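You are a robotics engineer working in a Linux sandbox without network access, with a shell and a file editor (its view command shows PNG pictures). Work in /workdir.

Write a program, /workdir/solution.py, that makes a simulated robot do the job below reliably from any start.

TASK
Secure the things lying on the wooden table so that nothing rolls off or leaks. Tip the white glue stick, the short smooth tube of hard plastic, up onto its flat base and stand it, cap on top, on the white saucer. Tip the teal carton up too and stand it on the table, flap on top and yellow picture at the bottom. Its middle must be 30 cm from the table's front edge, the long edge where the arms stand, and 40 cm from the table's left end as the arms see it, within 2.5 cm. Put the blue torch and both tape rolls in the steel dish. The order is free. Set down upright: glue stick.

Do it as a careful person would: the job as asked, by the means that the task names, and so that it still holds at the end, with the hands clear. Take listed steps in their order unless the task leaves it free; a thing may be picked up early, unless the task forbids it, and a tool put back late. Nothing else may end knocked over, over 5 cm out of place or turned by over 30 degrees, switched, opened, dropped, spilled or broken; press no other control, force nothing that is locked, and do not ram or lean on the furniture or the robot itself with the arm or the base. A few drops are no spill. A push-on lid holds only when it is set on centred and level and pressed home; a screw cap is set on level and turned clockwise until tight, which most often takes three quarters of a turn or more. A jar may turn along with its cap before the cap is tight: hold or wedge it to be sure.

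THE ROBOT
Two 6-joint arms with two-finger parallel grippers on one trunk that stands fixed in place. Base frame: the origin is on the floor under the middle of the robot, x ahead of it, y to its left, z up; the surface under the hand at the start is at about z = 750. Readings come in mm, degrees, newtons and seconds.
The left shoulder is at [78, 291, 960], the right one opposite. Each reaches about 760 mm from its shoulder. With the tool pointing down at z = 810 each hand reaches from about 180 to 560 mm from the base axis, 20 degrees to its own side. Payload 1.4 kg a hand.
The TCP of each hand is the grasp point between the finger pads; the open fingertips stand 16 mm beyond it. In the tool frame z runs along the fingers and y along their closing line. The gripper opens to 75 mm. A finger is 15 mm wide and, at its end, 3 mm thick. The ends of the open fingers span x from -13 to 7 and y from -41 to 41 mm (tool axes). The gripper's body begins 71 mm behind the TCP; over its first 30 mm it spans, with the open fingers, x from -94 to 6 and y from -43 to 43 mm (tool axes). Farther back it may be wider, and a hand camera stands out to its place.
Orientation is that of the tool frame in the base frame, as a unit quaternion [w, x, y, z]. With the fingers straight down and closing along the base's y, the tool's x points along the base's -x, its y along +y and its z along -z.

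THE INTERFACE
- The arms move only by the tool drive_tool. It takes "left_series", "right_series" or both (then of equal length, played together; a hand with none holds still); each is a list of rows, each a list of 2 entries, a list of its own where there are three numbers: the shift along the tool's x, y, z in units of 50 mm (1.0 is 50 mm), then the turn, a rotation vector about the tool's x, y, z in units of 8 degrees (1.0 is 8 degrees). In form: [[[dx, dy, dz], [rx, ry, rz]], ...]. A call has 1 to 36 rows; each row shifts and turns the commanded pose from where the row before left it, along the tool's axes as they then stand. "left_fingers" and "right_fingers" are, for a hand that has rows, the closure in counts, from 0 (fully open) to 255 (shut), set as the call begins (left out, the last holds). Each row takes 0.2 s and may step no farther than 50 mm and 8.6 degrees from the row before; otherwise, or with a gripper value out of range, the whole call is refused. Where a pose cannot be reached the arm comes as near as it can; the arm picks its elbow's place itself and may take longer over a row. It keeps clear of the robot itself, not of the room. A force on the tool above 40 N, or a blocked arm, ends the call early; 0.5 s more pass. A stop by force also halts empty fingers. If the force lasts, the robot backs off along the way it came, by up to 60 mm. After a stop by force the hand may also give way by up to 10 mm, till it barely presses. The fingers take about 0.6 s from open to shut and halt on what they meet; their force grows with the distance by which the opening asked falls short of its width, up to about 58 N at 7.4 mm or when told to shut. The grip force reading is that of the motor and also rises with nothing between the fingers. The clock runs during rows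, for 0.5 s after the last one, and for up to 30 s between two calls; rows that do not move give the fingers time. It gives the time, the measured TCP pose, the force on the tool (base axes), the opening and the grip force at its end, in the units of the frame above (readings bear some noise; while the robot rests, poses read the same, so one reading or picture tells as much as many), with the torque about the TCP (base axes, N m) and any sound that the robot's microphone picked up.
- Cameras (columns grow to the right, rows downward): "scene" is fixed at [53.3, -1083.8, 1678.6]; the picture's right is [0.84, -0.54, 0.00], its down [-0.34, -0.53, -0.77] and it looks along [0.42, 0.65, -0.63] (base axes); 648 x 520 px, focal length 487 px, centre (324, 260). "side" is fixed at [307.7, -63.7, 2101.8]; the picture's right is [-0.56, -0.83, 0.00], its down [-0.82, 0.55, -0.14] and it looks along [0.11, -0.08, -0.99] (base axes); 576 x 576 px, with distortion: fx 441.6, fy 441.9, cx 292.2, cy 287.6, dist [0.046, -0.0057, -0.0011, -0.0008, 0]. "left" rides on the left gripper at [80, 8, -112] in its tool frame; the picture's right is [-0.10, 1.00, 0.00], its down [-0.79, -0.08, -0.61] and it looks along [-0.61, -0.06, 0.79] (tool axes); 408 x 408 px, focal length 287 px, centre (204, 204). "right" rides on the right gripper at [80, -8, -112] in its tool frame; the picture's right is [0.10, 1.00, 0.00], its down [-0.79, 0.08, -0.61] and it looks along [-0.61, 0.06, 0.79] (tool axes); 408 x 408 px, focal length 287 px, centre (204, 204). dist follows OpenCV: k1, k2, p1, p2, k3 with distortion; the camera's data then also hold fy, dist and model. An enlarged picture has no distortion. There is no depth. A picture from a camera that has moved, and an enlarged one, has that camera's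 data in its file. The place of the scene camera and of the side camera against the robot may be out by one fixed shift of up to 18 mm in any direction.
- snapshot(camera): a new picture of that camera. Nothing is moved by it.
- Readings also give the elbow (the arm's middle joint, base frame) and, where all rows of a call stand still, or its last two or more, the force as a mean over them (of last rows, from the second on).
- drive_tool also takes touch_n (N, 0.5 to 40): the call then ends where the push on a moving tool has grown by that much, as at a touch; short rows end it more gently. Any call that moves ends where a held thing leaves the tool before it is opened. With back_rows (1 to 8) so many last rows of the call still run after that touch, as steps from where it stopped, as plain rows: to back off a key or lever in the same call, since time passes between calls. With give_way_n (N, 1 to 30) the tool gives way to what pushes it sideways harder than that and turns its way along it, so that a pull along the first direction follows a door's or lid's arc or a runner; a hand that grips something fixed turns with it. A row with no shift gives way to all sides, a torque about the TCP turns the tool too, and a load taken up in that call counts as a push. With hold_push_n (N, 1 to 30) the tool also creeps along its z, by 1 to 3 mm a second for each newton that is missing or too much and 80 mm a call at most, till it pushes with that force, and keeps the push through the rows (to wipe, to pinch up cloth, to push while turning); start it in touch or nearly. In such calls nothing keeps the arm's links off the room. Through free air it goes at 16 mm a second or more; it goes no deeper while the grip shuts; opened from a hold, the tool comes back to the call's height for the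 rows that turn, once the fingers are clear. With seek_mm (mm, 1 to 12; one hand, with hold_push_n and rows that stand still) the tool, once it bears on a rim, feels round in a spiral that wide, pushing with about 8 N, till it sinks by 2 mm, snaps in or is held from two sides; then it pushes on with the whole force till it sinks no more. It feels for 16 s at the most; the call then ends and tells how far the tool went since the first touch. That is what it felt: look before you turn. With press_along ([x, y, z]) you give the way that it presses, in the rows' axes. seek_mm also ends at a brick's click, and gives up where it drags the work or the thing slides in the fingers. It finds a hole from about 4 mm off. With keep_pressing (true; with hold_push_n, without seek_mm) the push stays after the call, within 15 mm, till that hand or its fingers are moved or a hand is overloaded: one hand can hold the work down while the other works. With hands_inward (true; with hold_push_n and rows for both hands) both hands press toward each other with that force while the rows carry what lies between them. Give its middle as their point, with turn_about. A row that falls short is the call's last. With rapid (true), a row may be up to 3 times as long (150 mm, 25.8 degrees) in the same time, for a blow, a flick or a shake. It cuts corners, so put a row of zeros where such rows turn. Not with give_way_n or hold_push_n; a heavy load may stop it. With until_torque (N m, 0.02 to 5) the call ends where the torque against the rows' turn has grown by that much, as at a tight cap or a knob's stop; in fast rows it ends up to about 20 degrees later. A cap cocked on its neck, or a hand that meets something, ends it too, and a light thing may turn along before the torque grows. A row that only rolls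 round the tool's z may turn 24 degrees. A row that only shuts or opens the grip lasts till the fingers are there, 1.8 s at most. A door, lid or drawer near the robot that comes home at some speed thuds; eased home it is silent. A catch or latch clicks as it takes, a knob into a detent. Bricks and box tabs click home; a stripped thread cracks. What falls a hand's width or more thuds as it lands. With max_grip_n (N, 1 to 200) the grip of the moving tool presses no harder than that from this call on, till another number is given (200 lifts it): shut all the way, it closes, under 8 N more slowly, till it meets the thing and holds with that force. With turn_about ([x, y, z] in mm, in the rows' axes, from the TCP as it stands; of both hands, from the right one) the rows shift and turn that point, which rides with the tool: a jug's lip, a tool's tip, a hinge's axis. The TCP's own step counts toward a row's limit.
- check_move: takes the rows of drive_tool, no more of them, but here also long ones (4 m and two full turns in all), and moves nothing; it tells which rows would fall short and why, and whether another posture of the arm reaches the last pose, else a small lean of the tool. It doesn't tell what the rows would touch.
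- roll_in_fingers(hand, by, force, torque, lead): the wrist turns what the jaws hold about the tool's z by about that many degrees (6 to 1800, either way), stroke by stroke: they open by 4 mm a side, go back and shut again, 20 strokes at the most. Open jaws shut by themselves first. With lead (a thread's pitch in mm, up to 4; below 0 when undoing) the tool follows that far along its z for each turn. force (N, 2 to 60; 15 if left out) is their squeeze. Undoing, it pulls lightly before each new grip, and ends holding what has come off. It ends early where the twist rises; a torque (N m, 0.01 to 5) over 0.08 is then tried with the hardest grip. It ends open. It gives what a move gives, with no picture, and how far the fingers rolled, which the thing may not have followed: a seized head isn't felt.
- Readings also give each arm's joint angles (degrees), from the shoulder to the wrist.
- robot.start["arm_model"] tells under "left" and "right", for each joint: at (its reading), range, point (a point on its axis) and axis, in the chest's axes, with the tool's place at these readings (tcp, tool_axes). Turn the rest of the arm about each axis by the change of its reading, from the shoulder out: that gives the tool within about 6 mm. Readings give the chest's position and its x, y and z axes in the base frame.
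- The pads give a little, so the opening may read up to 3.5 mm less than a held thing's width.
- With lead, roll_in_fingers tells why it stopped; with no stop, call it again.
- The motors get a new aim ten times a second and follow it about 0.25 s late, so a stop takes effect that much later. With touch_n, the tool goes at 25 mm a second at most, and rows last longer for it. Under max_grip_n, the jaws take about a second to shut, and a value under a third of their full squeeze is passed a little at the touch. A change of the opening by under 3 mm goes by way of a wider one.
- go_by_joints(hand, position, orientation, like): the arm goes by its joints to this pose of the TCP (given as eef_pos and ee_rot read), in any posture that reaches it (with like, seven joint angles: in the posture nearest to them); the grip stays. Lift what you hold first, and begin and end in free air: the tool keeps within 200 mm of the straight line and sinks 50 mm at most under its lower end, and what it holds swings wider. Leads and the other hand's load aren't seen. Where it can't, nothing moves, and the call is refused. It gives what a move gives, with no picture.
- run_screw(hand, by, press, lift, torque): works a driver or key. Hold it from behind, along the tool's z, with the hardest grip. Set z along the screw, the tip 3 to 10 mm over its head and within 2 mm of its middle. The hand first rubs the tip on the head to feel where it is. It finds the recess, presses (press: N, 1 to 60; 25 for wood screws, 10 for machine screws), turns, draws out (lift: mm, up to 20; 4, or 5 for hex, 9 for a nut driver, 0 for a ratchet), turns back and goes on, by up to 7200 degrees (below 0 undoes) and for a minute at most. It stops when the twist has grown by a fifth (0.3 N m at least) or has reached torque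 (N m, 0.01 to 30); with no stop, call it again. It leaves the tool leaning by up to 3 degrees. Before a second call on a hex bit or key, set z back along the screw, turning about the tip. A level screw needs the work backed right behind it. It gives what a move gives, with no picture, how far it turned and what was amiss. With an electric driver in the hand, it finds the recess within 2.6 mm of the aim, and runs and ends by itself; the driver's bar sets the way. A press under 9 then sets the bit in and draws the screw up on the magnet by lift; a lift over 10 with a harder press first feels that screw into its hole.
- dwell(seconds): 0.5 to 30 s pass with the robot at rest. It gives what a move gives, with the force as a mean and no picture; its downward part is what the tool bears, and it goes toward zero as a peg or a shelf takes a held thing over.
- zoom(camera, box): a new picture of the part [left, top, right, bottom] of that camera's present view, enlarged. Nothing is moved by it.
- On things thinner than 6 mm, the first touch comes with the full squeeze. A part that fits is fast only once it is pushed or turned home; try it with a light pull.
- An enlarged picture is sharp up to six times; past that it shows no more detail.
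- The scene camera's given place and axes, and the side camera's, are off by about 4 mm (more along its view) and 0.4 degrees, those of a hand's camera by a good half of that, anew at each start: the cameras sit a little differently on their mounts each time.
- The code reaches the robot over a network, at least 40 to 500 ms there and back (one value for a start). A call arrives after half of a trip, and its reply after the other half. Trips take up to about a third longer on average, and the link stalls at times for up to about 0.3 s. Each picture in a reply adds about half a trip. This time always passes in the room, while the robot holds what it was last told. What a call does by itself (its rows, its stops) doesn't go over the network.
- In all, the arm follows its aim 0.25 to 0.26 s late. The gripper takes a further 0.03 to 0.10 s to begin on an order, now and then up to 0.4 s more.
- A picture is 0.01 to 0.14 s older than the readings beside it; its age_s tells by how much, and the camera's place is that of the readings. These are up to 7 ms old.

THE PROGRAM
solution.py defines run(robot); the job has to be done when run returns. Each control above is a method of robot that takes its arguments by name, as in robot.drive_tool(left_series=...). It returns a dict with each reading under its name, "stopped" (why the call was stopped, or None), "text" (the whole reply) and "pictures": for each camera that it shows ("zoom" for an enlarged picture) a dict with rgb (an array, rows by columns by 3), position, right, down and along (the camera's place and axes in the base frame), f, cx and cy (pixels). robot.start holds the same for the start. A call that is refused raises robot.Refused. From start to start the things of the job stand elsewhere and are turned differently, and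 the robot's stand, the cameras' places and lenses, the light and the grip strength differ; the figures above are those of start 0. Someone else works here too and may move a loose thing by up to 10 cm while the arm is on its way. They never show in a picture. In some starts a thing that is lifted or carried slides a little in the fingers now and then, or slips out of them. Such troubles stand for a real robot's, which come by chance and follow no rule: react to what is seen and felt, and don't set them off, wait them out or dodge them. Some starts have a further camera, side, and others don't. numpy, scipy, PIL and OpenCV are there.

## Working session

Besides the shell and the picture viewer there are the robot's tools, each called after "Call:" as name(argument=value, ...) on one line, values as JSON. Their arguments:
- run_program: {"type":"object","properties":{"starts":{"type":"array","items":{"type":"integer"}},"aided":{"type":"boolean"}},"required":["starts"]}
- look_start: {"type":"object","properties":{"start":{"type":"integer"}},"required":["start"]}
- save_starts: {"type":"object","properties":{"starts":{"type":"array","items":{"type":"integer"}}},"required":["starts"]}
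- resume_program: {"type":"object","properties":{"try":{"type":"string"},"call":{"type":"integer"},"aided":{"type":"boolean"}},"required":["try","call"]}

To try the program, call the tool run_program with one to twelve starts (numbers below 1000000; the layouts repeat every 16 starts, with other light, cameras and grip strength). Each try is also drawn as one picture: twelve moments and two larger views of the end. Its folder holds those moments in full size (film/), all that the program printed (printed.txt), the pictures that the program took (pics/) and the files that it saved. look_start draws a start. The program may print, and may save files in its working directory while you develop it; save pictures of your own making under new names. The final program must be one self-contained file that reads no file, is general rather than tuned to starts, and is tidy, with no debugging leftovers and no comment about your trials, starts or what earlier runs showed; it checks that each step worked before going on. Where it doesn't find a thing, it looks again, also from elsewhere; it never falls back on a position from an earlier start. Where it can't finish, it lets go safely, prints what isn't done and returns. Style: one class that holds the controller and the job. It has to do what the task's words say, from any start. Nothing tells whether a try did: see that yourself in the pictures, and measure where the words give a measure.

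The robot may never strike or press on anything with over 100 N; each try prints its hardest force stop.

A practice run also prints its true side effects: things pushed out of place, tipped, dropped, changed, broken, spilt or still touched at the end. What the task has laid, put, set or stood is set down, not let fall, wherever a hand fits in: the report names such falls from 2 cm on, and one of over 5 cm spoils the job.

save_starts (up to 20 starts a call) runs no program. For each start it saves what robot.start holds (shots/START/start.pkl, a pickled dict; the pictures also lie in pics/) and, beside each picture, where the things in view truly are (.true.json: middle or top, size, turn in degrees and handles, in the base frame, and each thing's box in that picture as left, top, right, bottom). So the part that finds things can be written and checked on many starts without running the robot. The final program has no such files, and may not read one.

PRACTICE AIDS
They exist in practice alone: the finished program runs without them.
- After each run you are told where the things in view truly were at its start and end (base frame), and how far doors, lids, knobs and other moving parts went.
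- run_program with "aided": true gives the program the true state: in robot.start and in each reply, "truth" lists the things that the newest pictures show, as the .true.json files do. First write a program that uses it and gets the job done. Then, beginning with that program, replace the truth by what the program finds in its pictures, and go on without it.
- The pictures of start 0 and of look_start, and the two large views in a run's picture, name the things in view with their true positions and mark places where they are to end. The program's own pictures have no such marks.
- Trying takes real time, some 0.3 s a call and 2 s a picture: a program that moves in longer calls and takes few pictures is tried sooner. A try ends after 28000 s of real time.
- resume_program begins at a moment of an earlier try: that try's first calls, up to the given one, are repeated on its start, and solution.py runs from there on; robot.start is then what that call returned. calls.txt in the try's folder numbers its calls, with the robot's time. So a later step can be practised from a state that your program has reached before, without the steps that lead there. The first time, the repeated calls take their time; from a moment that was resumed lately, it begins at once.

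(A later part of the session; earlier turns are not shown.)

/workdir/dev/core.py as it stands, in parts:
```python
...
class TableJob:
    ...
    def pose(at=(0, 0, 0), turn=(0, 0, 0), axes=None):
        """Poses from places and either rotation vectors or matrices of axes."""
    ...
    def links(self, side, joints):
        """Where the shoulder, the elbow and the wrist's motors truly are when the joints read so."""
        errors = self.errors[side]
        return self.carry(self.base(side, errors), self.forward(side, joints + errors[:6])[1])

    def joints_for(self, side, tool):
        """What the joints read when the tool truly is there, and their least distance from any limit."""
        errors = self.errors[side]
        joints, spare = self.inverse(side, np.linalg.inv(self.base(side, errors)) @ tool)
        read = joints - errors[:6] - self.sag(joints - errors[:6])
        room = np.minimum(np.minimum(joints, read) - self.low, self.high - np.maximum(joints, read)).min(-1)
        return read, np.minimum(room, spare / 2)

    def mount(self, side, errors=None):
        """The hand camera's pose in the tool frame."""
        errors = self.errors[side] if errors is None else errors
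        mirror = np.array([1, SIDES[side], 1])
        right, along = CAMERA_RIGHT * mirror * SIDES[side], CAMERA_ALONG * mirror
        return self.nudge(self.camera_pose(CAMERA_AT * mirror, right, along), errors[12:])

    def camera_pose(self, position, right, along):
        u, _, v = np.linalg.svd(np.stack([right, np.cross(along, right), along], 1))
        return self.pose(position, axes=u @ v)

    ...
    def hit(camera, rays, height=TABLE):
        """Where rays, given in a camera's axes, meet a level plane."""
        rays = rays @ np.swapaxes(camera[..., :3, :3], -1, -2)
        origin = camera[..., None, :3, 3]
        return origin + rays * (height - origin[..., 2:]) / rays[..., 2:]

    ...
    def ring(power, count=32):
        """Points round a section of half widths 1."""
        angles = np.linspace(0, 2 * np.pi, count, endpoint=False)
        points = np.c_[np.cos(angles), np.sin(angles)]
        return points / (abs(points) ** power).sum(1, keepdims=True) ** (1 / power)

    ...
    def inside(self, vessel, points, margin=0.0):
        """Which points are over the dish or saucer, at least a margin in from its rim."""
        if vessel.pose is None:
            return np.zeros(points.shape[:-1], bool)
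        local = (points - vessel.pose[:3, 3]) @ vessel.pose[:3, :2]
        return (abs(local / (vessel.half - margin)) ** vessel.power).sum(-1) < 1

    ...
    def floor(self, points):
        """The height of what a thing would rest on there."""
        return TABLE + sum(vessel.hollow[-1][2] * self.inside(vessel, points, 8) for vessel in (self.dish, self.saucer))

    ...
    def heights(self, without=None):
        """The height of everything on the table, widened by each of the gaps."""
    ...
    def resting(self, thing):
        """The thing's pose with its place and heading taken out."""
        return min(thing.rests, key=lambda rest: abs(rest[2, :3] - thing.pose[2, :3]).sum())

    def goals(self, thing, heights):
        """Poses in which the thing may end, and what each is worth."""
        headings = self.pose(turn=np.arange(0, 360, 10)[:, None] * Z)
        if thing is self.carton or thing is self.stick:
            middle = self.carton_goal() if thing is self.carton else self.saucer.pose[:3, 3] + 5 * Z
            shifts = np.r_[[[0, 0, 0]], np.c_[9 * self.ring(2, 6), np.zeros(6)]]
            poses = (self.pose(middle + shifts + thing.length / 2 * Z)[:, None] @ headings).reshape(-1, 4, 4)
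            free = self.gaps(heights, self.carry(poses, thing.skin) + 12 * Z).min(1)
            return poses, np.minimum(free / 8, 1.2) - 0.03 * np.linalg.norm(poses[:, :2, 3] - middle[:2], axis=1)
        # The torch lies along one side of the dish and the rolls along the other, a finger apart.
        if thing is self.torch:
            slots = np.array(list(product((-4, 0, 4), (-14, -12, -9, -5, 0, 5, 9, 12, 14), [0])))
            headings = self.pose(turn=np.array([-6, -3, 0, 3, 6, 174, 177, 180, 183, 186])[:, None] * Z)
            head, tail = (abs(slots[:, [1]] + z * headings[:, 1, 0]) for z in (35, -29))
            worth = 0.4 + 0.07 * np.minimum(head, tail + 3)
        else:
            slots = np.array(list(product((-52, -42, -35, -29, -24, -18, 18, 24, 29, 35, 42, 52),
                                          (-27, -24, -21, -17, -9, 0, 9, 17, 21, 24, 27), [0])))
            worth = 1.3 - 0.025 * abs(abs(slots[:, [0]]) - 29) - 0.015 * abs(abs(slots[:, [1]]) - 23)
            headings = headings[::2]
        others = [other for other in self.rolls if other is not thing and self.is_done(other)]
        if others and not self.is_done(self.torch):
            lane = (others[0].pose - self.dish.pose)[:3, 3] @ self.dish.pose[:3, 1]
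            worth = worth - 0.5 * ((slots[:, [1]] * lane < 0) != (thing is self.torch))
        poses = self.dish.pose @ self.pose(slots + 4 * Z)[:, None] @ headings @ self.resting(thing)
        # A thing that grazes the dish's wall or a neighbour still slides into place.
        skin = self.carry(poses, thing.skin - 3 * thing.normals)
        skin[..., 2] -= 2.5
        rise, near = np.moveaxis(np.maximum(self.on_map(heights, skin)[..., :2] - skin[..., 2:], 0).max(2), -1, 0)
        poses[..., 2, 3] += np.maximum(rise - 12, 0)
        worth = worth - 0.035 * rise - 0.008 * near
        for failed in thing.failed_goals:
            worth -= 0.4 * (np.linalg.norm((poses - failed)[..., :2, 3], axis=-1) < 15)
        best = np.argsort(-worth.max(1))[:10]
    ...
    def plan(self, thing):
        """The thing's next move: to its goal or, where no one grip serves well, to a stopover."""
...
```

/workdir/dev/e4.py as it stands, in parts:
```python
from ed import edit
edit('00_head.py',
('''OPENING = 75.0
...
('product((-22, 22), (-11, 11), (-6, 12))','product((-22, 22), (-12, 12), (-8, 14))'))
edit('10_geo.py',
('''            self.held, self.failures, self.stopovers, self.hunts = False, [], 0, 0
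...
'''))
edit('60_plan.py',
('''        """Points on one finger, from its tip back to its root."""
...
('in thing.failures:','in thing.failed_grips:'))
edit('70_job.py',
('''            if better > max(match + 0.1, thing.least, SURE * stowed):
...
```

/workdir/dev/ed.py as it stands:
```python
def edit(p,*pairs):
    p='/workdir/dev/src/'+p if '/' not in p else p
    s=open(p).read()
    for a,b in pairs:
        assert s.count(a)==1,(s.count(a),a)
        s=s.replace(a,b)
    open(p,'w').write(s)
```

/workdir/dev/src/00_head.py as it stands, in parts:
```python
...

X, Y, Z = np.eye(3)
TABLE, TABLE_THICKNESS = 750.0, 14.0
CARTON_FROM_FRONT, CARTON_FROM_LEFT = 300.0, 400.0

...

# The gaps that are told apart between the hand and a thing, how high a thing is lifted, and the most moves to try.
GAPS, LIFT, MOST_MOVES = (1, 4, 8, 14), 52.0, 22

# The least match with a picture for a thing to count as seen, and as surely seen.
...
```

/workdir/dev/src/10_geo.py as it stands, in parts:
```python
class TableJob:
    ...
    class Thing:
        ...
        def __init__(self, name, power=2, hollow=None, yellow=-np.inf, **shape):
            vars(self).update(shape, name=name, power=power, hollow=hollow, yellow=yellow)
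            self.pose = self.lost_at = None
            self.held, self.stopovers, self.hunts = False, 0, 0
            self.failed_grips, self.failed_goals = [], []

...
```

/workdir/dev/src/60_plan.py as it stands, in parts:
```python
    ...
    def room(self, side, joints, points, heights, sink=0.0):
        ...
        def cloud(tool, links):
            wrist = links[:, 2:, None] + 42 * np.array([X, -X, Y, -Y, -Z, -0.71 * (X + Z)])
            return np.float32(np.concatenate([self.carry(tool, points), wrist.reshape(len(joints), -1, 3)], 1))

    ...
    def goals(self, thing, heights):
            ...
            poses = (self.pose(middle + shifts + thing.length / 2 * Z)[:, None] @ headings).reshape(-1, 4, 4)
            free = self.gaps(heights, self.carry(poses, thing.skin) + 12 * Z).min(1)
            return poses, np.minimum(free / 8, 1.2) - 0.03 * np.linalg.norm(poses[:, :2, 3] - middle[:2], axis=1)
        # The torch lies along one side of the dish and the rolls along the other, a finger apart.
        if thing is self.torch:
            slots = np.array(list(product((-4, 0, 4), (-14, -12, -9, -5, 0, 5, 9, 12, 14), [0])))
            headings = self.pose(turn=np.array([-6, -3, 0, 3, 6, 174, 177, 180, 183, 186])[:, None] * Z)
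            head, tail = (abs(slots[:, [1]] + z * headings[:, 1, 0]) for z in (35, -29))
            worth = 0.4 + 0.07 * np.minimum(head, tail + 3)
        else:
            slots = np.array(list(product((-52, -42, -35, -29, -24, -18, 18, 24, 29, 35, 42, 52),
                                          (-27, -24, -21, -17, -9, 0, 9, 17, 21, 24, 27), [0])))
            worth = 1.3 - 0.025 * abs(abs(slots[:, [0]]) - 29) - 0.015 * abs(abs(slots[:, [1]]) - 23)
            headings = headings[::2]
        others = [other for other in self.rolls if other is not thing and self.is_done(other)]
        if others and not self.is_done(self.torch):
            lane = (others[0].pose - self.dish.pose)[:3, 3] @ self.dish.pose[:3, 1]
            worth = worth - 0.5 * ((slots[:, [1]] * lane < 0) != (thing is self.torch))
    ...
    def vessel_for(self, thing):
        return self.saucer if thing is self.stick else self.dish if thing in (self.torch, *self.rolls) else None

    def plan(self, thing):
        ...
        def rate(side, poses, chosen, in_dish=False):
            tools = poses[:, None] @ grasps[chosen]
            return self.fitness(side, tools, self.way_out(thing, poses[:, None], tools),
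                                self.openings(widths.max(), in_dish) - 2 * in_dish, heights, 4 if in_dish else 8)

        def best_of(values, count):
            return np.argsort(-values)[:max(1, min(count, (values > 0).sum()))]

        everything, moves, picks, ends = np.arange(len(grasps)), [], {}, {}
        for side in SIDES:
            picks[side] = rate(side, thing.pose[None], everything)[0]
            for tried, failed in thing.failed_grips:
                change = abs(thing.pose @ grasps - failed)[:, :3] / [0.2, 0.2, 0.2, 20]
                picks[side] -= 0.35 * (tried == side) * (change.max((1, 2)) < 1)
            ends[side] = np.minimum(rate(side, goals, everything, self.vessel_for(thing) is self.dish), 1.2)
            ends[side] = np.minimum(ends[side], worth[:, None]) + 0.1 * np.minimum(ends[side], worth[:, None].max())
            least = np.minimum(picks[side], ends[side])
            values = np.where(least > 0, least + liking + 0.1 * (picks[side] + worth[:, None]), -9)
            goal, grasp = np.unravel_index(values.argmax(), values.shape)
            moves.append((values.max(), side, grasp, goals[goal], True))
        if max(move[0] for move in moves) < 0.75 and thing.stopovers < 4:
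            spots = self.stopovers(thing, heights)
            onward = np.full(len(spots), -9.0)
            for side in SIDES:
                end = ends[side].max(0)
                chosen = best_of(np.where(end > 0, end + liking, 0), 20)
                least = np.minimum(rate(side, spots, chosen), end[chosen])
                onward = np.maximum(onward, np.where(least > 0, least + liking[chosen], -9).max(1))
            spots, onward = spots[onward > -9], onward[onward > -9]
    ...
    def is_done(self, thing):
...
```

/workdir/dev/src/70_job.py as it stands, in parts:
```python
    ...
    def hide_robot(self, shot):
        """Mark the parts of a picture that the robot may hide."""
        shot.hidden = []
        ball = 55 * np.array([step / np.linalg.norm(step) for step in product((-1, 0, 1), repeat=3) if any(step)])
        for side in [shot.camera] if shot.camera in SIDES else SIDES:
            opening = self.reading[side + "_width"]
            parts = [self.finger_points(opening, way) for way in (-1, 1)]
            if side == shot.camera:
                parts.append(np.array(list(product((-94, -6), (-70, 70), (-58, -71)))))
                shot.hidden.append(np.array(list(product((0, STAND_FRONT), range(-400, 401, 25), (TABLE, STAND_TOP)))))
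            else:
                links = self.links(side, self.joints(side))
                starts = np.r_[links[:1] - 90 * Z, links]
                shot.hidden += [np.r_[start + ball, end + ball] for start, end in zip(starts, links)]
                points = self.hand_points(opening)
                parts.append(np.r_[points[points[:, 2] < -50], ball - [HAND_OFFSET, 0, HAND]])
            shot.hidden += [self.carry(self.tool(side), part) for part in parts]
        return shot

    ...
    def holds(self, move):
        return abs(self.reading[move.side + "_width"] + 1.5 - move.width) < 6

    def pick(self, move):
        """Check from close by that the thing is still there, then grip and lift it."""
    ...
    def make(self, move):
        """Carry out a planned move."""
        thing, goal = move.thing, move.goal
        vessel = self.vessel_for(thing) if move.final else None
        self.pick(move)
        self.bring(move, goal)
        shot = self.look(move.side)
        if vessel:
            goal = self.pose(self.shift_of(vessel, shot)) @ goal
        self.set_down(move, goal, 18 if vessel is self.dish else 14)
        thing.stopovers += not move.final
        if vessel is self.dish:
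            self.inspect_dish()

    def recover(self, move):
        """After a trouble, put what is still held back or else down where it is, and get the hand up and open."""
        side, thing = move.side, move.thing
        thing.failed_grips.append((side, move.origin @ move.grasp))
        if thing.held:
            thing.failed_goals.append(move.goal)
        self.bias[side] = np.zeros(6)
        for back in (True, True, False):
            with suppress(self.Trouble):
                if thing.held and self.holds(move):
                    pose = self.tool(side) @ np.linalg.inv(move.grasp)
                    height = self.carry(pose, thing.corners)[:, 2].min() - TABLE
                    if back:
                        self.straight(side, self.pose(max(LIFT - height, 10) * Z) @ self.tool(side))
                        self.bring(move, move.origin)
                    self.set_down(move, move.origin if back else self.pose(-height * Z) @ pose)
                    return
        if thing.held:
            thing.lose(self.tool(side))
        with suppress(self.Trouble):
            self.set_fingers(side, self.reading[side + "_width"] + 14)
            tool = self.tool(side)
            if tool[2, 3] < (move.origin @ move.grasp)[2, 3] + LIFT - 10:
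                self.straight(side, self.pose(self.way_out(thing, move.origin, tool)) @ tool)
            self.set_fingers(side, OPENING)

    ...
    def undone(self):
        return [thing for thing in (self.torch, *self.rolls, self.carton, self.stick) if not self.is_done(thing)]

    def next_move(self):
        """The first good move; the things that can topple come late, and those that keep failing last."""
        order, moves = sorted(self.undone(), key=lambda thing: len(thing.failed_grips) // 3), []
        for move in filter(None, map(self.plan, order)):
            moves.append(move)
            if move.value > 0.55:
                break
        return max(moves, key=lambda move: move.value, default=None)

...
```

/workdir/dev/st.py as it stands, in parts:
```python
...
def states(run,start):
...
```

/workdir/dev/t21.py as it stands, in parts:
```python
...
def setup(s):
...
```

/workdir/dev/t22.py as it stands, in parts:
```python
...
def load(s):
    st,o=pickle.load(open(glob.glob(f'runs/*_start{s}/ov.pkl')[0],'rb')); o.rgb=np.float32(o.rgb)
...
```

View /workdir/pics/t.png

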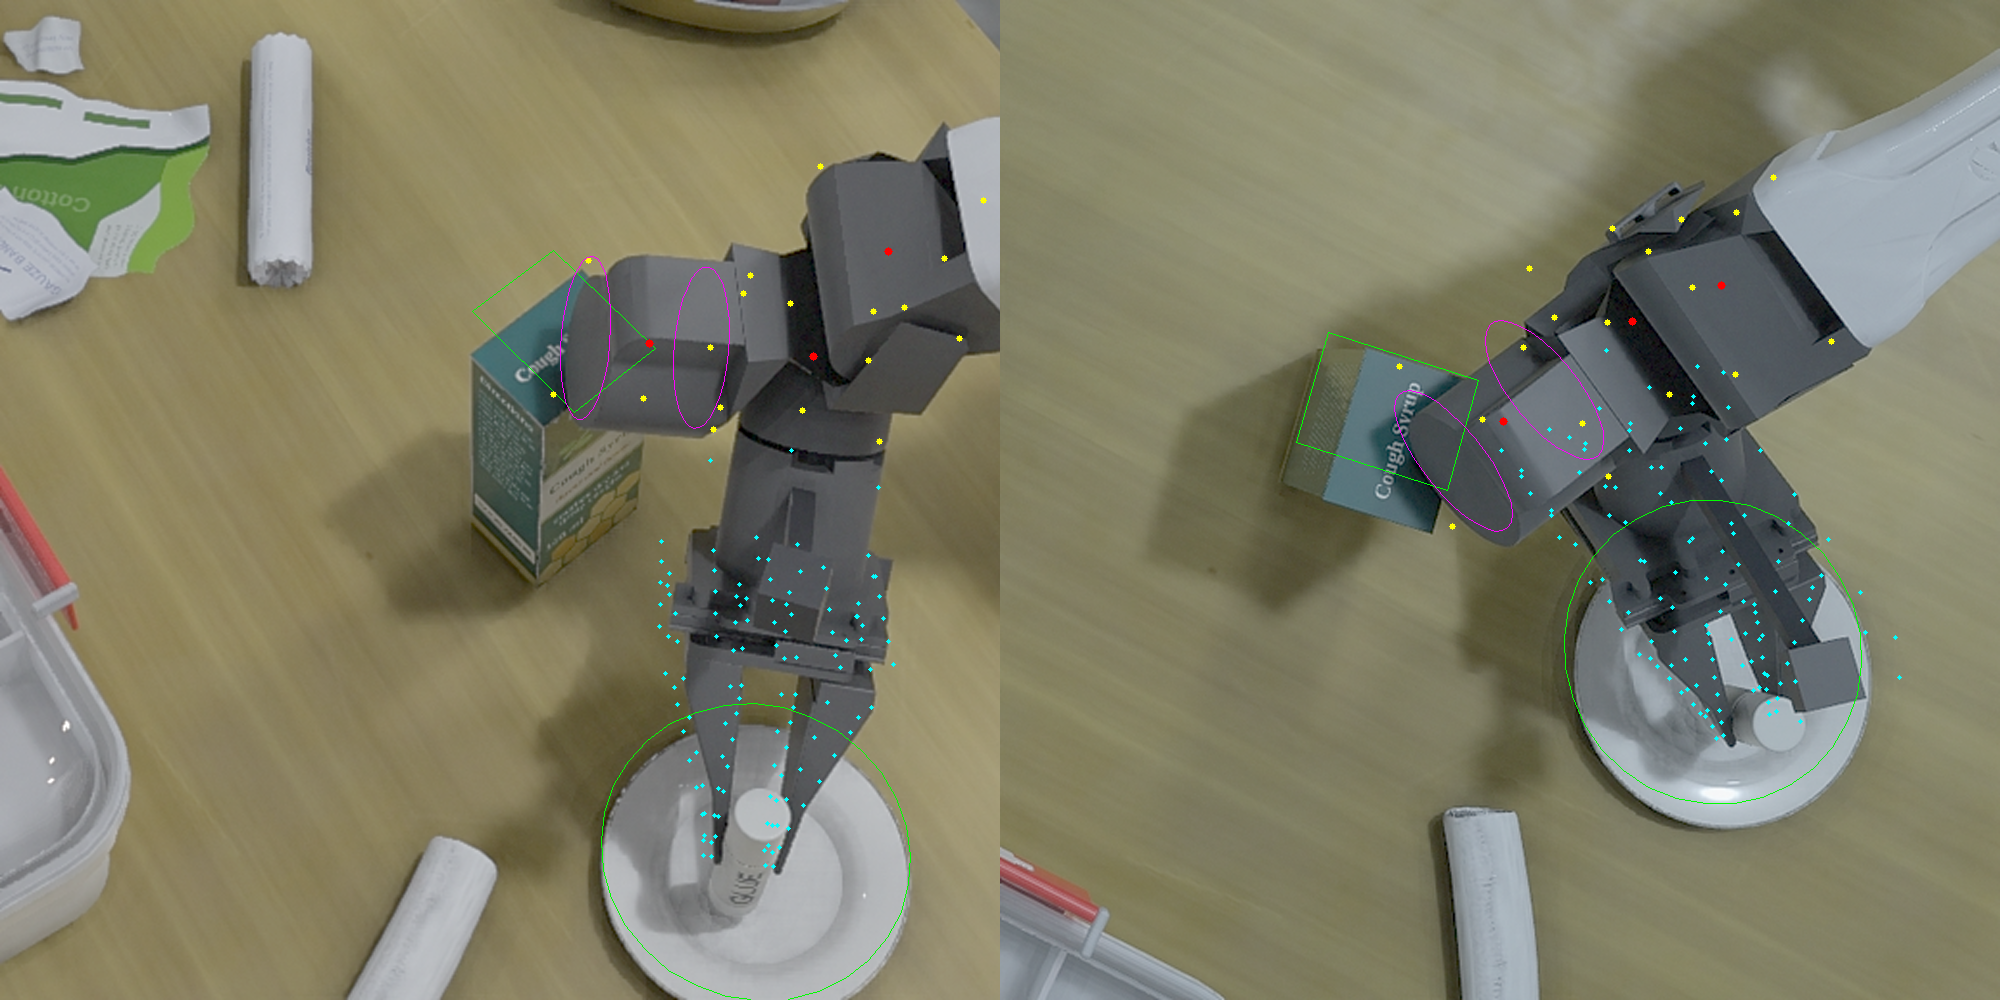

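```bash
cd /workdir; cat > dev/t71.py <<'E'
import sys; sys.path.insert(0,'dev')
from t21 import *
np.set_printoptions(precision=1,suppress=True,linewidth=200)
S=pickle.load(open('runs/025_start533333/states.pkl','rb'))
ov=[s for s in S if s['tag']=='overview']
def mk(st):
    j=setup(5); j.clutter[:]=0; j.corner=st['corner']
    for t,p in zip(j.things,st['poses']): t.pose=p
    return j
def show(j,m):
    if m is None: return 'NONE'
    a=m.thing.pose@m.grasp; lean=np.degrees(np.arccos(-a[2,2])); r=np.linalg.inv(j.dish.pose)@m.goal
    return f'{m.thing.name[:5]} {m.side[0]} v{m.value:.2f} lean {lean:.0f} final {m.final} slot {r[:3,3]} head {35*r[1,2]:.1f}'
j=mk(ov[1]); m=j.plan(j.torch); print(show(j,m))
j.torch.failed_grips.append((m.side,m.origin@m.grasp)); m2=j.plan(j.torch); print('grip',show(j,m2))
j.torch.failed_goals.append(m.goal); m2=j.plan(j.torch); print('both',show(j,m2))
base=np.linalg.inv(j.dish.pose)@m.goal; sign=np.sign(base[1,3])
for d in (0,2,4,6,8,10,12):
  for x in (-5,):
    j=mk(ov[-1]); 
    for r,p in zip(j.rolls,ov[0]['poses'][5:]): r.pose=p
    b=base.copy(); b[1,3]=sign*d; b[0,3]=x; j.torch.pose=j.dish.pose@b; out=f'd {d}: '
    for r in j.rolls:
        g,w=j.goals(r,j.heights(r)); mm=j.plan(r); out+=f' | w{w.max():.2f} '+show(j,mm)
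        if mm: r.pose=mm.goal.copy(); r.pose[2,3]=766.5
    print(out)
E
python3 dev/t71.py
```

```text
torch r v1.30 lean 27 final True slot [ 0. 12. 21.] head 1.8
grip torch r v1.08 lean 42 final True slot [ -4. -12.  21.] head -3.7
both torch r v1.16 lean 42 final True slot [-4. -9. 21.] head -1.8
d 0:  | w-0.00 NONE | w-0.00 NONE
d 2:  | w-0.02 NONE | w-0.02 NONE
d 4:  | w0.63 tape  r v0.42 lean 20 final True slot [ 18.  -27.   16.5] head 0.0 | w0.37 tape  r v0.42 lean 5 final True slot [-29.  -27.   25.1] head 0.0
d 6:  | w0.95 tape  r v0.44 lean 20 final True slot [-24.  -27.   16.5] head 0.0 | w0.92 tape  r v0.43 lean 20 final True slot [ 24.  -27.   16.5] head 0.0
d 8:  | w1.01 tape  r v0.90 lean 25 final True slot [-24.  -24.   16.5] head 0.0 | w1.00 tape  r v0.54 lean 25 final True slot [ 29.  -24.   21.1] head 0.0
d 10:  | w1.05 tape  r v0.93 lean 25 final True slot [ 18.  -24.   16.5] head 0.0 | w1.05 tape  r v0.46 lean 20 final True slot [-29.  -24.   16.5] head 0.0
d 12:  | w1.18 tape  r v1.24 lean 25 final True slot [-29.  -21.   16.5] head 0.0 | w1.18 tape  r v1.21 lean 25 final True slot [ 29.  -21.   16.5] head 0.0
```

```bash
cd /workdir/dev; cat ed.py; python3 - <<'E'
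from ed import edit
edit('00_head.py',("""X, Y, Z = np.eye(3)
""","""X, Y, Z = np.eye(3)
BALL = np.array([step / np.linalg.norm(step) for step in product((-1, 0, 1), repeat=3) if any(step)])
"""))
edit('70_job.py',("""        shot.hidden = []
        ball = 55 * np.array([step / np.linalg.norm(step) for step in product((-1, 0, 1), repeat=3) if any(step)])
""","""        shot.hidden, ball = [], 55 * BALL
"""),
("""        vessel = self.vessel_for(thing) if move.final else None
        self.pick(move)
""","""        vessel = self.vessel_for(thing) if move.final else None
        thing.detours += self.is_done(thing) or not move.final
        self.pick(move)
"""),
("""        thing.stopovers += not move.final
""",""),
("""        if thing.held:
            thing.failed_goals.append(move.goal)
""","""        if thing.held and self.holds(move):
            thing.failed_goals.append(move.goal)
"""),
("""    def next_move(self):
        \"\"\"The first good move; the things that can topple come late, and those that keep failing last.\"\"\"
        order, moves = sorted(self.undone(), key=lambda thing: len(thing.failed_grips) // 3), []
        for move in filter(None, map(self.plan, order)):
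            moves.append(move)
""","""    def in_the_way(self):
        \"\"\"What lies in the dish, if it leaves too little room for a thing that has yet to go in.\"\"\"
        stowed = list(filter(self.is_done, (self.torch, *self.rolls)))
        for thing in (self.torch, *self.rolls) if stowed else ():
            if thing not in stowed and thing.pose is not None and self.goals(thing, self.heights(thing))[1].max() < 0.75:
                return [other for other in stowed if other.detours < MOST_DETOURS]
        return []

    def next_move(self):
        \"\"\"The first good move; the things that can topple come late, and those that keep failing last.\"\"\"
        order, moves = sorted(self.in_the_way() + self.undone(), key=lambda thing: len(thing.failed_grips) // 3), []
        for move in filter(None, map(self.plan, order)):
            if self.is_done(move.thing) and np.linalg.norm((move.goal - move.origin)[:2, 3]) < 6:
                continue
            moves.append(move)
"""))
edit('10_geo.py',("self.held, self.stopovers, self.hunts","self.held, self.detours, self.hunts"))
edit('00_head.py',("""# The gaps that are told apart between the hand and a thing, how high a thing is lifted, and the most moves to try.
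GAPS, LIFT, MOST_MOVES = (1, 4, 8, 14), 52.0, 22
""","""# The gaps that are told apart between the hand and a thing, and how high a thing is lifted.
GAPS, LIFT = (1, 4, 8, 14), 52.0

# The most moves to try in all, and the most for one thing that only prepare another move.
MOST_MOVES, MOST_DETOURS = 22, 4
"""))
edit('60_plan.py',("thing.stopovers < 4","thing.detours < MOST_DETOURS"),
("42 * np.array([X, -X, Y, -Y, -Z, -0.71 * (X + Z)])","42 * BALL[BALL[:, 2] <= 0]"),
("picks[side] = rate(side, thing.pose[None], everything)[0]","picks[side] = rate(side, thing.pose[None], everything, self.inside(self.dish, thing.pose[:3, 3]))[0]"),
("""            worth = 0.4 + 0.07 * np.minimum(head, tail + 3)
""","""            aside = np.minimum(head, tail + 3)
            worth = 0.4 + 0.07 * aside - (aside < 8) * (not all(map(self.is_done, self.rolls)))
"""))
E
grep -n "stopovers" src/*.py; ./build.sh; cd ..; python3 dev/t71.py
```

```text
def edit(p,*pairs):
    p='/workdir/dev/src/'+p if '/' not in p else p
    s=open(p).read()
    for a,b in pairs:
        assert s.count(a)==1,(s.count(a),a)
        s=s.replace(a,b)
    open(p,'w').write(s)
src/60_plan.py:154:    def stopovers(self, thing, heights):
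src/60_plan.py:202:            spots = self.stopovers(thing, heights)
torch r v1.30 lean 27 final True slot [ 0. 12. 21.] head 1.8
grip torch r v1.08 lean 42 final True slot [ -4. -12.  21.] head -3.7
both torch r v1.16 lean 42 final True slot [-4. -9. 21.] head -1.8
d 0:  | w-0.00 NONE | w-0.00 NONE
d 2:  | w-0.02 NONE | w-0.02 NONE
d 4:  | w0.63 tape  r v0.42 lean 20 final True slot [ 18.  -27.   16.5] head 0.0 | w0.37 tape  r v0.42 lean 5 final True slot [-29.  -27.   25.1] head 0.0
d 6:  | w0.95 tape  r v0.44 lean 20 final True slot [-24.  -27.   16.5] head 0.0 | w0.92 tape  r v0.43 lean 20 final True slot [ 24.  -27.   16.5] head 0.0
d 8:  | w1.01 tape  r v0.90 lean 25 final True slot [-24.  -24.   16.5] head 0.0 | w1.00 tape  r v0.54 lean 25 final True slot [ 29.  -24.   21.1] head 0.0
d 10:  | w1.05 tape  r v0.93 lean 25 final True slot [ 18.  -24.   16.5] head 0.0 | w1.05 tape  r v0.46 lean 20 final True slot [-29.  -24.   16.5] head 0.0
d 12:  | w1.18 tape  r v1.24 lean 25 final True slot [-29.  -21.   16.5] head 0.0 | w1.18 tape  r v1.21 lean 25 final True slot [ 29.  -21.   16.5] head 0.0
```

```bash
cd /workdir; cat > dev/t72.py <<'E'
import sys; sys.path.insert(0,'dev')
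from t21 import *
np.set_printoptions(precision=1,suppress=True,linewidth=200)
j=setup(5)
c=json.load(open('runs/024_start533333/pics/137_zoom.json')); im=cv2.imread('runs/024_start533333/pics/137_zoom.png'); print(c,im.shape)
sh=SimpleNamespace(camera='right',pose=j.camera_pose(c['position'],c['right'],c['along']),f=c['f'],middle=np.array([c['cx'],c['cy']])-.5,rgb=np.float32(im[...,::-1]),size=np.array(im.shape[1::-1]))
k=im.shape[0]/450
rim=np.array([(1004,70),(1012,35),(1035,5),(1260,75),(1250,35),(1228,5),(1020,130),(1050,168),(1085,188),(1240,128),(1200,172)],float)-[900,0]
rays=np.c_[(rim*k-sh.middle)/sh.f,np.ones(len(rim))]
def res(p):
    P=j.hit(sh.pose,rays,p[3]); D=j.pose([p[0],p[1],0],p[2]*Z); L=(P-D[:3,3])@D[:3,:2]
    return np.r_[54*((abs(L/[92,54.5])**2.3).sum(1)**(1/2.3)-1),(p[3]-787)/10]
r=least_squares(res,[364,-257,82,787]); print(r.x,r.fun)
D=j.pose([r.x[0],r.x[1],r.x[3]-37],r.x[2]*Z)
for name,px,dist in (('tail',(1141-900,162),95),('head',(1120-900,240),215)):
    ray=np.r_[(np.array(px)*k-sh.middle)/sh.f,1]; P=sh.pose[:3,3]+sh.pose[:3,:3]@ray*dist
    print(name,(P-D[:3,3])@D[:3,:3])
tool=sh.pose@np.linalg.inv(j.mount('right')); print(np.linalg.inv(D)@tool)
E
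python3 dev/t72.py
```

```text
{'position': [355.4, -416.9, 863.1], 'right': [-0.9869, -0.0213, -0.1601], 'down': [-0.1613, 0.1809, 0.9702], 'along': [0.0082, 0.9832, -0.182], 'f': 287.1, 'cx': 204.0, 'cy': 204.0, 'age_s': 0.023} (408, 408, 3)
[ 367.6 -258.9   82.6  791.5] [-0.6 -0.2  0.1  0.3  1.4  2.4 -2.  -1.6  4.  -2.5 -2.1  0.5]
tail [-69.2   4.4  72.3]
head [53.8 16.3 80.2]
[[ -0.7  -0.1   0.7 -25.3]
 [ -0.1   1.   -0.    7. ]
 [ -0.7  -0.1  -0.7  78.9]
 [  0.    0.    0.    1. ]]
```

```bash
cd /workdir; cat > dev/t73.py <<'E'
import sys; sys.path.insert(0,'dev')
from t21 import *
np.set_printoptions(precision=0,suppress=True,linewidth=200)
def show(j,m):
    if m is None: return 'NONE'
    a=m.thing.pose@m.grasp; lean=np.degrees(np.arccos(-a[2,2])); r=np.linalg.inv(j.dish.pose)@m.goal
    return f'{m.thing.name[:3]} {m.side[0]}{m.value:.2f}/{lean:.0f}'+(f'{r[:3,3]}' if m.final and j.vessel_for(m.thing) is j.dish else '' if m.final else '>')
for s in map(int,sys.argv[1:]):
  for d,x,h in ((0,0,0),(3,-5,180),(-5,4,0)):
    j=setup(s); j.torch.pose=j.dish.pose@j.pose([x,d,4],h*Z)@j.torch.rests[0]; out=f'{s} d{d}:'
    for k in range(8):
        m=j.next_move(); out+=' | '+show(j,m)
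        if m is None: break
        t=m.thing; t.detours+=j.is_done(t) or not m.final; t.pose=m.goal.copy(); t.pose[2,3]=j.floor(m.goal[:3,3])+j.resting(t)[2,3]
        if all(map(j.is_done,[j.torch,*j.rolls])): break
    print(out,flush=True)
E
(python3 dev/t73.py 0 1 2 3 4 5 6 7 > /tmp/a.txt 2>&1 &) ; timeout 560 python3 dev/t73.py 8 9 10 11 12 13 14 15 > /tmp/b.txt 2>&1; sleep 5; cat /tmp/a.txt /tmp/b.txt
```

```text
0 d0: | tor r1.45/2[  4. -12.  21.] | tap r1.24/25[29. 21. 16.] | tap r1.22/25[-29.  21.  16.]
0 d3: | tor r1.45/2[  4. -12.  21.] | tap r1.24/25[29. 21. 16.] | tap r1.22/25[-29.  21.  16.]
0 d-5: | car r0.92/0> | car r1.40/20 | glu r1.00/25 | tap r0.44/20[-24.  27.  16.] | tap r0.42/5[29. 27. 24.]
1 d0: | tor r1.45/2[-4. 12. 21.] | tap r1.29/20[ 24. -24.  16.] | tap l0.88/0> | tap r1.29/20[-24. -24.  16.]
1 d3: | tor r1.45/2[-4. 12. 21.] | tap r1.29/20[ 24. -24.  16.] | tap l0.88/0> | tap r1.29/20[-24. -24.  16.]
1 d-5: | car r1.28/5 | glu l0.90/0> | glu l1.36/30 | tap r0.42/5[29. 27. 26.] | tap r0.39/5[-29.  24.  30.]
2 d0: | tor r1.43/13[ -4. -12.  21.] | tap r1.32/15[29. 24. 16.] | tap r1.32/15[-29.  24.  16.]
2 d3: | tor r1.45/2[ 4. 12. 21.] | tap r1.24/25[ 29. -21.  16.] | tap r1.21/25[-29. -21.  16.]
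2 d-5: | car r1.28/5 | glu l0.91/0> | glu r1.36/30 | tap r0.48/10[-29.  27.  16.] | tap r0.30/0[-29.  24.  32.]
3 d0: | tor r1.45/2[  4. -12.  21.] | tap r1.14/25[29. 21. 16.] | tap r1.19/25[-29.  21.  16.]
3 d3: | tor r1.45/2[  4. -12.  21.] | tap r1.14/25[29. 21. 16.] | tap r1.19/25[-29.  21.  16.]
3 d-5: | car l0.92/0> | car l1.40/20 | glu l1.29/40 | tap r0.44/20[24. 27. 16.] | tap r0.43/20[-24.  27.  16.]
4 d0: | tor r1.45/2[-4. 12. 21.] | tap r0.93/25[ 29. -27.  16.] | tap l1.21/25[-29. -21.  16.]
4 d3: | tor r1.43/13[  4. -12.  21.] | tap r1.14/25[29. 21. 16.] | tap l1.29/20[-24.  24.  16.]
4 d-5: | car l1.07/45 | glu r0.61/25 | tap r0.52/5[-29.  24.  27.] | tap r0.44/20[24. 27. 16.]
5 d0: | tor r1.45/2[ 4. 12. 21.] | tap r1.19/25[-29. -21.  16.] | tap r1.11/15[ 24. -21.  16.]
5 d3: | car r0.92/0> | car r1.40/20 | glu r1.00/25 | tap r0.43/10[ 29. -27.  21.] | tap r0.25/10[-18. -27.  20.]
8 d0: | tor r1.45/2[-4. 12. 21.] | tap r1.15/25[ 24. -24.  16.] | tap r1.18/20[-24. -27.  16.]
8 d3: | tor r1.43/13[  4. -12.  21.] | tap r1.15/25[-24.  24.  16.] | tap r1.18/20[24. 27. 16.]
8 d-5: | car r1.28/5 | glu l0.91/0> | glu r1.36/30 | tap r0.48/10[-29.  27.  16.] | tap r0.43/20[24. 27. 16.]
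9 d0: | tor r1.45/2[  4. -12.  21.] | tap r1.24/25[29. 21. 16.] | tap r1.19/25[-29.  21.  16.]
9 d3: | tor r1.45/2[  4. -12.  21.] | tap r1.24/25[29. 21. 16.] | tap r1.19/25[-29.  21.  16.]
9 d-5: | car l1.22/25 | glu l1.29/40 | tap r0.52/5[-29.  24.  27.] | tap r0.42/20[18. 27. 16.]
10 d0: | tor r1.45/2[-4. 12. 21.] | tap l0.90/0> | tap r1.29/20[ 24. -24.  16.] | tap r0.89/0> | tap r1.29/20[-24. -24.  16.]
10 d3: | car r1.28/5 | glu l0.89/0> | glu r1.36/30 | tap r0.36/10[ 35. -27.  18.] | tap r0.18/0[ 29. -27.  32.]
10 d-5: | car r1.28/5 | glu l0.89/0> | glu r1.36/30 | tap r0.48/0[-29.  24.  27.] | tap r0.29/0[29. 27. 29.]
11 d0: | tor r1.43/13[-4. 12. 21.] | tap r1.24/25[ 29. -27.  16.] | tap r1.29/20[-24. -24.  16.]
11 d3: | tor r1.45/2[  4. -12.  21.] | tap r1.22/25[-29.  21.  16.] | tap r1.14/15[24. 21. 16.]
11 d-5: | car l0.73/0> | car l1.40/20 | glu l1.29/40 | tap r0.44/20[-24.  27.  16.] | tap r0.43/10[29. 27. 21.]
12 d0: | tor r1.43/13[-4. 12. 21.] | tap r1.15/25[ 29. -27.  16.] | tap r1.09/20[-24. -21.  16.]
12 d3: | car r0.76/5> | car l1.40/20 | glu r1.00/25 | tap r0.43/10[ 29. -27.  21.] | tap r0.23/10[-18. -27.  20.]
12 d-5: | car r0.76/5> | car l1.40/20 | glu r1.00/25 | tap r0.48/10[-29.  27.  16.] | tap r0.42/10[29. 27. 22.]
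13 d0: | tor r1.45/2[ 4. 12. 21.] | tap r1.21/25[-29. -21.  16.] | tap r1.26/20[ 29. -21.  16.]
13 d3: | tor r1.45/2[ 4. 12. 21.] | tap r1.21/25[-29. -21.  16.] | tap r1.26/20[ 29. -21.  16.]
```

```bash
pkill -f t73.py; cd /workdir/dev; python3 - <<'E'
from ed import edit
s=open('src/70_job.py').read()
a=s.index("    def in_the_way(self):"); b=s.index("            moves.append(move)")
s=s[:a]+'''    def next_move(self):
        """The first good move; the things that can topple come late, and those that keep failing last."""
        torch, moves = self.torch, []
        again = [torch] if self.is_done(torch) and self.crowds(torch.pose) and torch.detours < MOST_DETOURS else []
        order = sorted(again + self.undone(), key=lambda thing: len(thing.failed_grips) // 3)
        for move in filter(None, map(self.plan, order)):
'''+s[b:]
open('src/70_job.py','w').write(s)
edit('60_plan.py',("""            head, tail = (abs(slots[:, [1]] + z * headings[:, 1, 0]) for z in (35, -29))
            aside = np.minimum(head, tail + 3)
            worth = 0.4 + 0.07 * aside - (aside < 8) * (not all(map(self.is_done, self.rolls)))
        else:
            slots = np.array(list(product((-52, -42, -35, -29, -24, -18, 18, 24, 29, 35, 42, 52),
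                                          (-27, -24, -21, -17, -9, 0, 9, 17, 21, 24, 27), [0])))
            worth = 1.3 - 0.025 * abs(abs(slots[:, [0]]) - 29) - 0.015 * abs(abs(slots[:, [1]]) - 23)
            headings = headings[::2]
        others""","""        else:
            slots = np.array(list(product((-52, -42, -35, -29, -24, -18, 18, 24, 29, 35, 42, 52),
                                          (-27, -24, -21, -17, -9, 0, 9, 17, 21, 24, 27), [0])))
            headings = headings[::2]
        poses = self.dish.pose @ self.pose(slots + 4 * Z)[:, None] @ headings @ self.resting(thing)
        if thing is self.torch:
            worth = 0.4 + 0.07 * self.aside(poses) - self.crowds(poses)
        else:
            worth = 1.3 - 0.025 * abs(abs(slots[:, [0]]) - 29) - 0.015 * abs(abs(slots[:, [1]]) - 23)
        others"""),
("""(thing is self.torch))
        poses = self.dish.pose @ self.pose(slots + 4 * Z)[:, None] @ headings @ self.resting(thing)
""","""(thing is self.torch))
"""),
("""    def goals(self, thing, heights):
""","""    def aside(self, poses):
        \"\"\"How far the torch keeps off the dish's middle line in these poses, at its head and its thinner tail.\"\"\"
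        slant, offset = np.moveaxis((np.linalg.inv(self.dish.pose) @ poses)[..., 1, 2:], -1, 0)
        head, tail = (abs(offset) + z * slant * np.sign(offset) for z in (35, -29))
        return np.minimum(head, tail + 3)

    def crowds(self, poses):
        \"\"\"In which of these poses the torch leaves too little room for a roll that has yet to go in the dish.\"\"\"
        return (self.aside(poses) < 7.5) & (not all(map(self.is_done, self.rolls)))

    def goals(self, thing, heights):
"""))
E
./build.sh; sed -n '/def aside/,/def stopovers/p' core.py; cd ..; timeout 500 python3 dev/t73.py 0 5 10
```

```text
    def aside(self, poses):
        """How far the torch keeps off the dish's middle line in these poses, at its head and its thinner tail."""
        slant, offset = np.moveaxis((np.linalg.inv(self.dish.pose) @ poses)[..., 1, 2:], -1, 0)
        head, tail = (abs(offset) + z * slant * np.sign(offset) for z in (35, -29))
        return np.minimum(head, tail + 3)

    def crowds(self, poses):
        """In which of these poses the torch leaves too little room for a roll that has yet to go in the dish."""
        return (self.aside(poses) < 7.5) & (not all(map(self.is_done, self.rolls)))

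    def goals(self, thing, heights):
        """Poses in which the thing may end, and what each is worth."""
        headings = self.pose(turn=np.arange(0, 360, 10)[:, None] * Z)
        if thing is self.carton or thing is self.stick:
            middle = self.carton_goal() if thing is self.carton else self.saucer.pose[:3, 3] + 5 * Z
            shifts = np.r_[[[0, 0, 0]], np.c_[9 * self.ring(2, 6), np.zeros(6)]]
            poses = (self.pose(middle + shifts + thing.length / 2 * Z)[:, None] @ headings).reshape(-1, 4, 4)
            free = self.gaps(heights, self.carry(poses, thing.skin) + 12 * Z).min(1)
            return poses, np.minimum(free / 8, 1.2) - 0.03 * np.linalg.norm(poses[:, :2, 3] - middle[:2], axis=1)
        # The torch lies along one side of the dish and the rolls along the other, a finger apart.
        if thing is self.torch:
            slots = np.array(list(product((-4, 0, 4), (-14, -12, -9, -5, 0, 5, 9, 12, 14), [0])))
            headings = self.pose(turn=np.array([-6, -3, 0, 3, 6, 174, 177, 180, 183, 186])[:, None] * Z)
        else:
            slots = np.array(list(product((-52, -42, -35, -29, -24, -18, 18, 24, 29, 35, 42, 52),
                                          (-27, -24, -21, -17, -9, 0, 9, 17, 21, 24, 27), [0])))
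            headings = headings[::2]
        poses = self.dish.pose @ self.pose(slots + 4 * Z)[:, None] @ headings @ self.resting(thing)
        if thing is self.torch:
            worth = 0.4 + 0.07 * self.aside(poses) - self.crowds(poses)
        else:
            worth = 1.3 - 0.025 * abs(abs(slots[:, [0]]) - 29) - 0.015 * abs(abs(slots[:, [1]]) - 23)
        others = [other for other in self.rolls if other is not thing and self.is_done(other)]
        if others and not self.is_done(self.torch):
            lane = (others[0].pose - self.dish.pose)[:3, 3] @ self.dish.pose[:3, 1]
            worth = worth - 0.5 * ((slots[:, [1]] * lane < 0) != (thing is self.torch))
        # A thing that grazes the dish's wall or a neighbour still slides into place.
        skin = self.carry(poses, thing.skin - 3 * thing.normals)
        skin[..., 2] -= 2.5
        rise, near = np.moveaxis(np.maximum(self.on_map(heights, skin)[..., :2] - skin[..., 2:], 0).max(2), -1, 0)
        poses[..., 2, 3] += np.maximum(rise - 12, 0)
        worth = worth - 0.035 * rise - 0.008 * near
        for failed in thing.failed_goals:
            worth -= 0.4 * (np.linalg.norm((poses - failed)[..., :2, 3], axis=-1) < 15)
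        best = np.argsort(-worth.max(1))[:10]
        return poses[best].reshape(-1, 4, 4), worth[best].ravel()

    def stopovers(self, thing, heights):
0 d0: | tor r1.45/2[  4. -12.  21.] | tap r1.24/25[29. 21. 16.] | tap r1.22/25[-29.  21.  16.]
0 d3: | tor r1.45/2[  4. -12.  21.] | tap r1.24/25[29. 21. 16.] | tap r1.22/25[-29.  21.  16.]
0 d-5: | tor r1.45/2[  4. -12.  21.] | tap r1.24/25[29. 21. 16.] | tap r1.22/25[-29.  21.  16.]
5 d0: | tor r1.45/2[ 4. 12. 21.] | tap r1.19/25[-29. -21.  16.] | tap r1.11/15[ 24. -21.  16.]
5 d3: | tor r1.45/2[ 4. 12. 21.] | tap r1.19/25[-29. -21.  16.] | tap r1.11/15[ 24. -21.  16.]
5 d-5: | tor r1.45/2[ 4. 12. 21.] | tap r1.19/25[-29. -21.  16.] | tap r1.11/15[ 24. -21.  16.]
10 d0: | tor r1.45/2[-4. 12. 21.] | tap l0.90/0> | tap r1.29/20[ 24. -24.  16.] | tap r0.89/0> | tap r1.29/20[-24. -24.  16.]
10 d3: | tor r1.43/13[ 4. 12. 21.] | tap r0.98/10[ 29. -27.  16.] | tap r0.89/0> | tap r1.30/15[-29. -27.  16.]
10 d-5: | tor r1.45/2[-4. 12. 21.] | tap l0.90/0> | tap r1.29/20[ 24. -24.  16.] | tap r0.89/0> | tap r1.29/20[-24. -24.  16.]
```

```bash
cd /workdir; cat > dev/t74.py <<'E'
import sys; sys.path.insert(0,'dev')
from t21 import *
def boxd(j,P):
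    L=abs((P-j.carton.pose[:3,3])@j.carton.pose[:3,:3])-[29,21,71]; return np.linalg.norm(np.maximum(L,0),axis=-1).min()
rng=np.random.default_rng(0)
for s in map(int,sys.argv[1:]):
    j=setup(s); out=f'{s}:'; t0=time.time()
    for k in range(14):
        m=j.next_move()
        if m is None: break
        t=m.thing; a=t.pose@m.grasp; lean=np.degrees(np.arccos(-a[2,2]))
        out+=f' {t.name[:3]}:{m.side[0]}{m.value:.2f}/{lean:.0f}'+('' if m.final else '>')
        if t is not j.carton and j.is_done(j.carton):
            ds=[]
            for p in (m.origin,m.goal):
                L=j.links(m.side,j.joints_for(m.side,p@m.grasp)[0]); ax=(L[4]-L[3])/65; u=np.cross(ax,Z); u/=np.linalg.norm(u); v=np.cross(ax,u)
                cyl=np.vstack([L[3]+tt*ax+30*(j.ring(2)@np.array([u,v])) for tt in range(20,91,10)])
                ds.append((boxd(j,np.linspace(L[1],L[2],20))-40,boxd(j,np.linspace(L[2],L[3],8))-35,boxd(j,cyl)))
            out+=str(np.min(ds,0))
        t.detours+=not m.final; t.pose=m.goal.copy(); t.pose[2,3]=j.floor(m.goal[:3,3])+j.resting(t)[2,3]
    print(out,[t.name for t in j.undone()],'%.0fs'%(time.time()-t0),flush=True)
E
(OMP_NUM_THREADS=1 python3 dev/t74.py 0 1 2 3 4 5 6 7 > /tmp/a.txt 2>&1 &) ; OMP_NUM_THREADS=1 timeout 560 python3 dev/t74.py 8 9 10 11 12 13 14 15 > /tmp/b.txt 2>&1; sleep 15; cat /tmp/a.txt /tmp/b.txt
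```

```text
0: tor:r1.17/43 tap:r1.24/25 tap:r1.22/25 car:r0.92/0> car:r1.40/20 glu:r1.00/25[97. 85. 97.] [] 13s
1: tor:l1.21/38 tap:l0.88/0> tap:r1.24/25 tap:r0.85/5> tap:r1.20/15 car:r1.28/5 glu:l0.90/0>[212. 192. 133.] glu:l1.36/30[204. 145. 141.] [] 31s
2: tor:r1.21/38 tap:r1.32/15 tap:r1.32/15 car:r1.28/5 glu:l0.91/0>[188. 166. 107.] glu:r1.36/30[154. 156. 177.] [] 13s
3: tor:l1.21/38 tap:r1.14/25 tap:r1.19/25 car:l1.22/25 glu:l1.29/40[276. 275. 242.] [] 6s
4: tor:l1.32/17 tap:r1.18/15 tap:r1.30/15 car:l1.07/45 glu:r1.02/25[96. 77. 91.] [] 6s
5: tor:l0.85/42 tap:r1.30/15 tap:r0.85/10 car:r0.92/0> car:r1.40/20 glu:r1.00/25[113.  98. 107.] [] 11s
6: tor:l0.77/13> tor:r1.43/13 tap:r1.30/15 tap:r1.20/15 car:l1.22/25 glu:l1.29/40[318. 291. 242.] [] 8s
7: tor:l0.65/37> tor:r1.44/7 tap:r1.29/20 tap:r1.29/20 car:r0.86/25> car:l1.40/20 glu:l1.11/40[277. 272. 247.] [] 10s
8: tor:l0.88/2> tor:r1.31/2 tap:r1.17/20 tap:r1.29/20 car:r1.28/5 glu:l0.91/0>[188. 166. 107.] glu:r1.36/30[146. 126. 137.] [] 15s
9: tor:l0.79/2> tor:r1.43/13 tap:r1.30/15 tap:r1.29/20 car:l1.22/25 glu:l1.29/40[283. 282. 242.] [] 9s
10: tor:l0.86/2> tor:r1.28/27 tap:r0.98/10 tap:r0.71/0> tap:r1.09/15 car:r1.28/5 glu:l0.90/0>[212. 192. 133.] glu:l1.36/30[237. 238. 194.] [] 23s
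11: tap:r1.41/15 tap:r1.44/0 car:l1.22/25 glu:l1.29/40[340. 292. 243.] tor:l-0.12/2>[233. 213. 161.] tor:r0.38/27[237. 217. 209.] [] 16s
12: tor:r1.18/37 tap:r1.30/15 tap:r0.62/10 car:r0.92/0> car:r1.40/20 glu:r1.00/25[96. 69. 80.] [] 15s
13: tor:l1.05/37 tap:r1.32/15 tap:r1.08/15 car:l1.15/45 glu:r1.02/25[112.  82.  93.] [] 8s
14: tor:l1.18/32 tap:r1.30/15 tap:r0.95/25 car:l1.22/25 glu:l1.08/40[276. 275. 242.] [] 6s
15: tor:l0.77/3> tor:r1.30/22 tap:r1.30/15 tap:r1.30/15 car:l1.15/45 glu:r1.02/25[93. 68. 82.] [] 8s
```

```bash
cd /workdir; mkdir -p /tmp/old; cp dev/core23.py /tmp/old/core.py; sed "s#sys.path.insert(0,'dev')#sys.path.insert(0,'/tmp/old')#" dev/t21.py > /tmp/old/t21.py; sed "s#sys.path.insert(0,'dev')#sys.path.insert(0,'/tmp/old')#; s/t.detours/t.stopovers/" dev/t74.py > /tmp/old/t74.py; OMP_NUM_THREADS=1 python3 /tmp/old/t74.py 11 27 43 7 6 & OMP_NUM_THREADS=1 python3 dev/t74.py 27 43; wait; grep -h " v[-0-9]" runs/*_start107/printed.txt runs/*_start123/printed.txt runs/*_start11/printed.txt
```

```text
11: tap:r1.41/15 tap:r1.44/0 car:l1.22/25 glu:l1.29/40[340. 292. 243.] tor:l-0.12/2>[233. 213. 161.] tor:r0.38/27[237. 217. 209.] [] 14s
27: tap:r1.41/15 tap:r1.44/0 car:l1.22/25 glu:l1.29/40[340. 291. 242.] tor:l-0.12/2>[233. 213. 161.] tor:r0.38/27[237. 217. 209.] [] 19s
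27: tap:r1.41/15 tap:r1.44/0 car:l1.22/25 glu:l1.29/40[340. 291. 242.] tor:l-0.12/2>[233. 213. 161.] tor:r0.38/27[237. 217. 209.] [] 15s
43: tap:r1.41/15 tap:r1.44/0 car:l1.22/25 glu:l1.29/40[340. 291. 242.] tor:l-0.12/2>[233. 213. 161.] tor:r0.38/27[237. 217. 209.] [] 15s
43: tap:r1.41/15 tap:r1.44/0 car:l1.22/25 glu:l1.29/40[340. 291. 242.] tor:l-0.12/2>[233. 213. 161.] tor:r0.38/27[237. 217. 209.] [] 14s
7: tor:l0.65/37> tor:r1.44/7 tap:r1.21/25 tap:r1.12/20 car:r0.86/25> car:l1.40/20 glu:l1.11/40[277. 272. 247.] [] 7s
6: tor:l0.77/13> tor:r1.43/13 tap:r1.30/15 tap:r1.20/15 car:l1.22/25 glu:l1.29/40[318. 291. 242.] [] 5s
tape  r goal v1.44 lean 0>0 [ 399. -207.  769.]
torch l stop v0.77 lean 2>2 [369. -28. 767.]
torch r goal v1.38 lean 13>13 [ 440. -205.  771.]
tape  r goal v1.28 lean 25>25 [ 432. -162.  769.]
carto l goal v0.84 lean 25>65 [599.  -9. 821.]
glue  l goal v1.29 lean 40>50 [635. 237. 796.]
torch l stop v0.68 lean 27>27 [526. -75. 767.]
torch r goal v1.32 lean 17>17 [ 451. -200.  771.]
tape  r goal v1.25 lean 25>25 [ 403. -194.  766.]
tape  r goal v1.32 lean 15>15 [ 440. -151.  766.]
carto l goal v0.90 lean 25>65 [605.   5. 821.]
glue  l goal v1.29 lean 40>50 [641. 255. 796.]
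```

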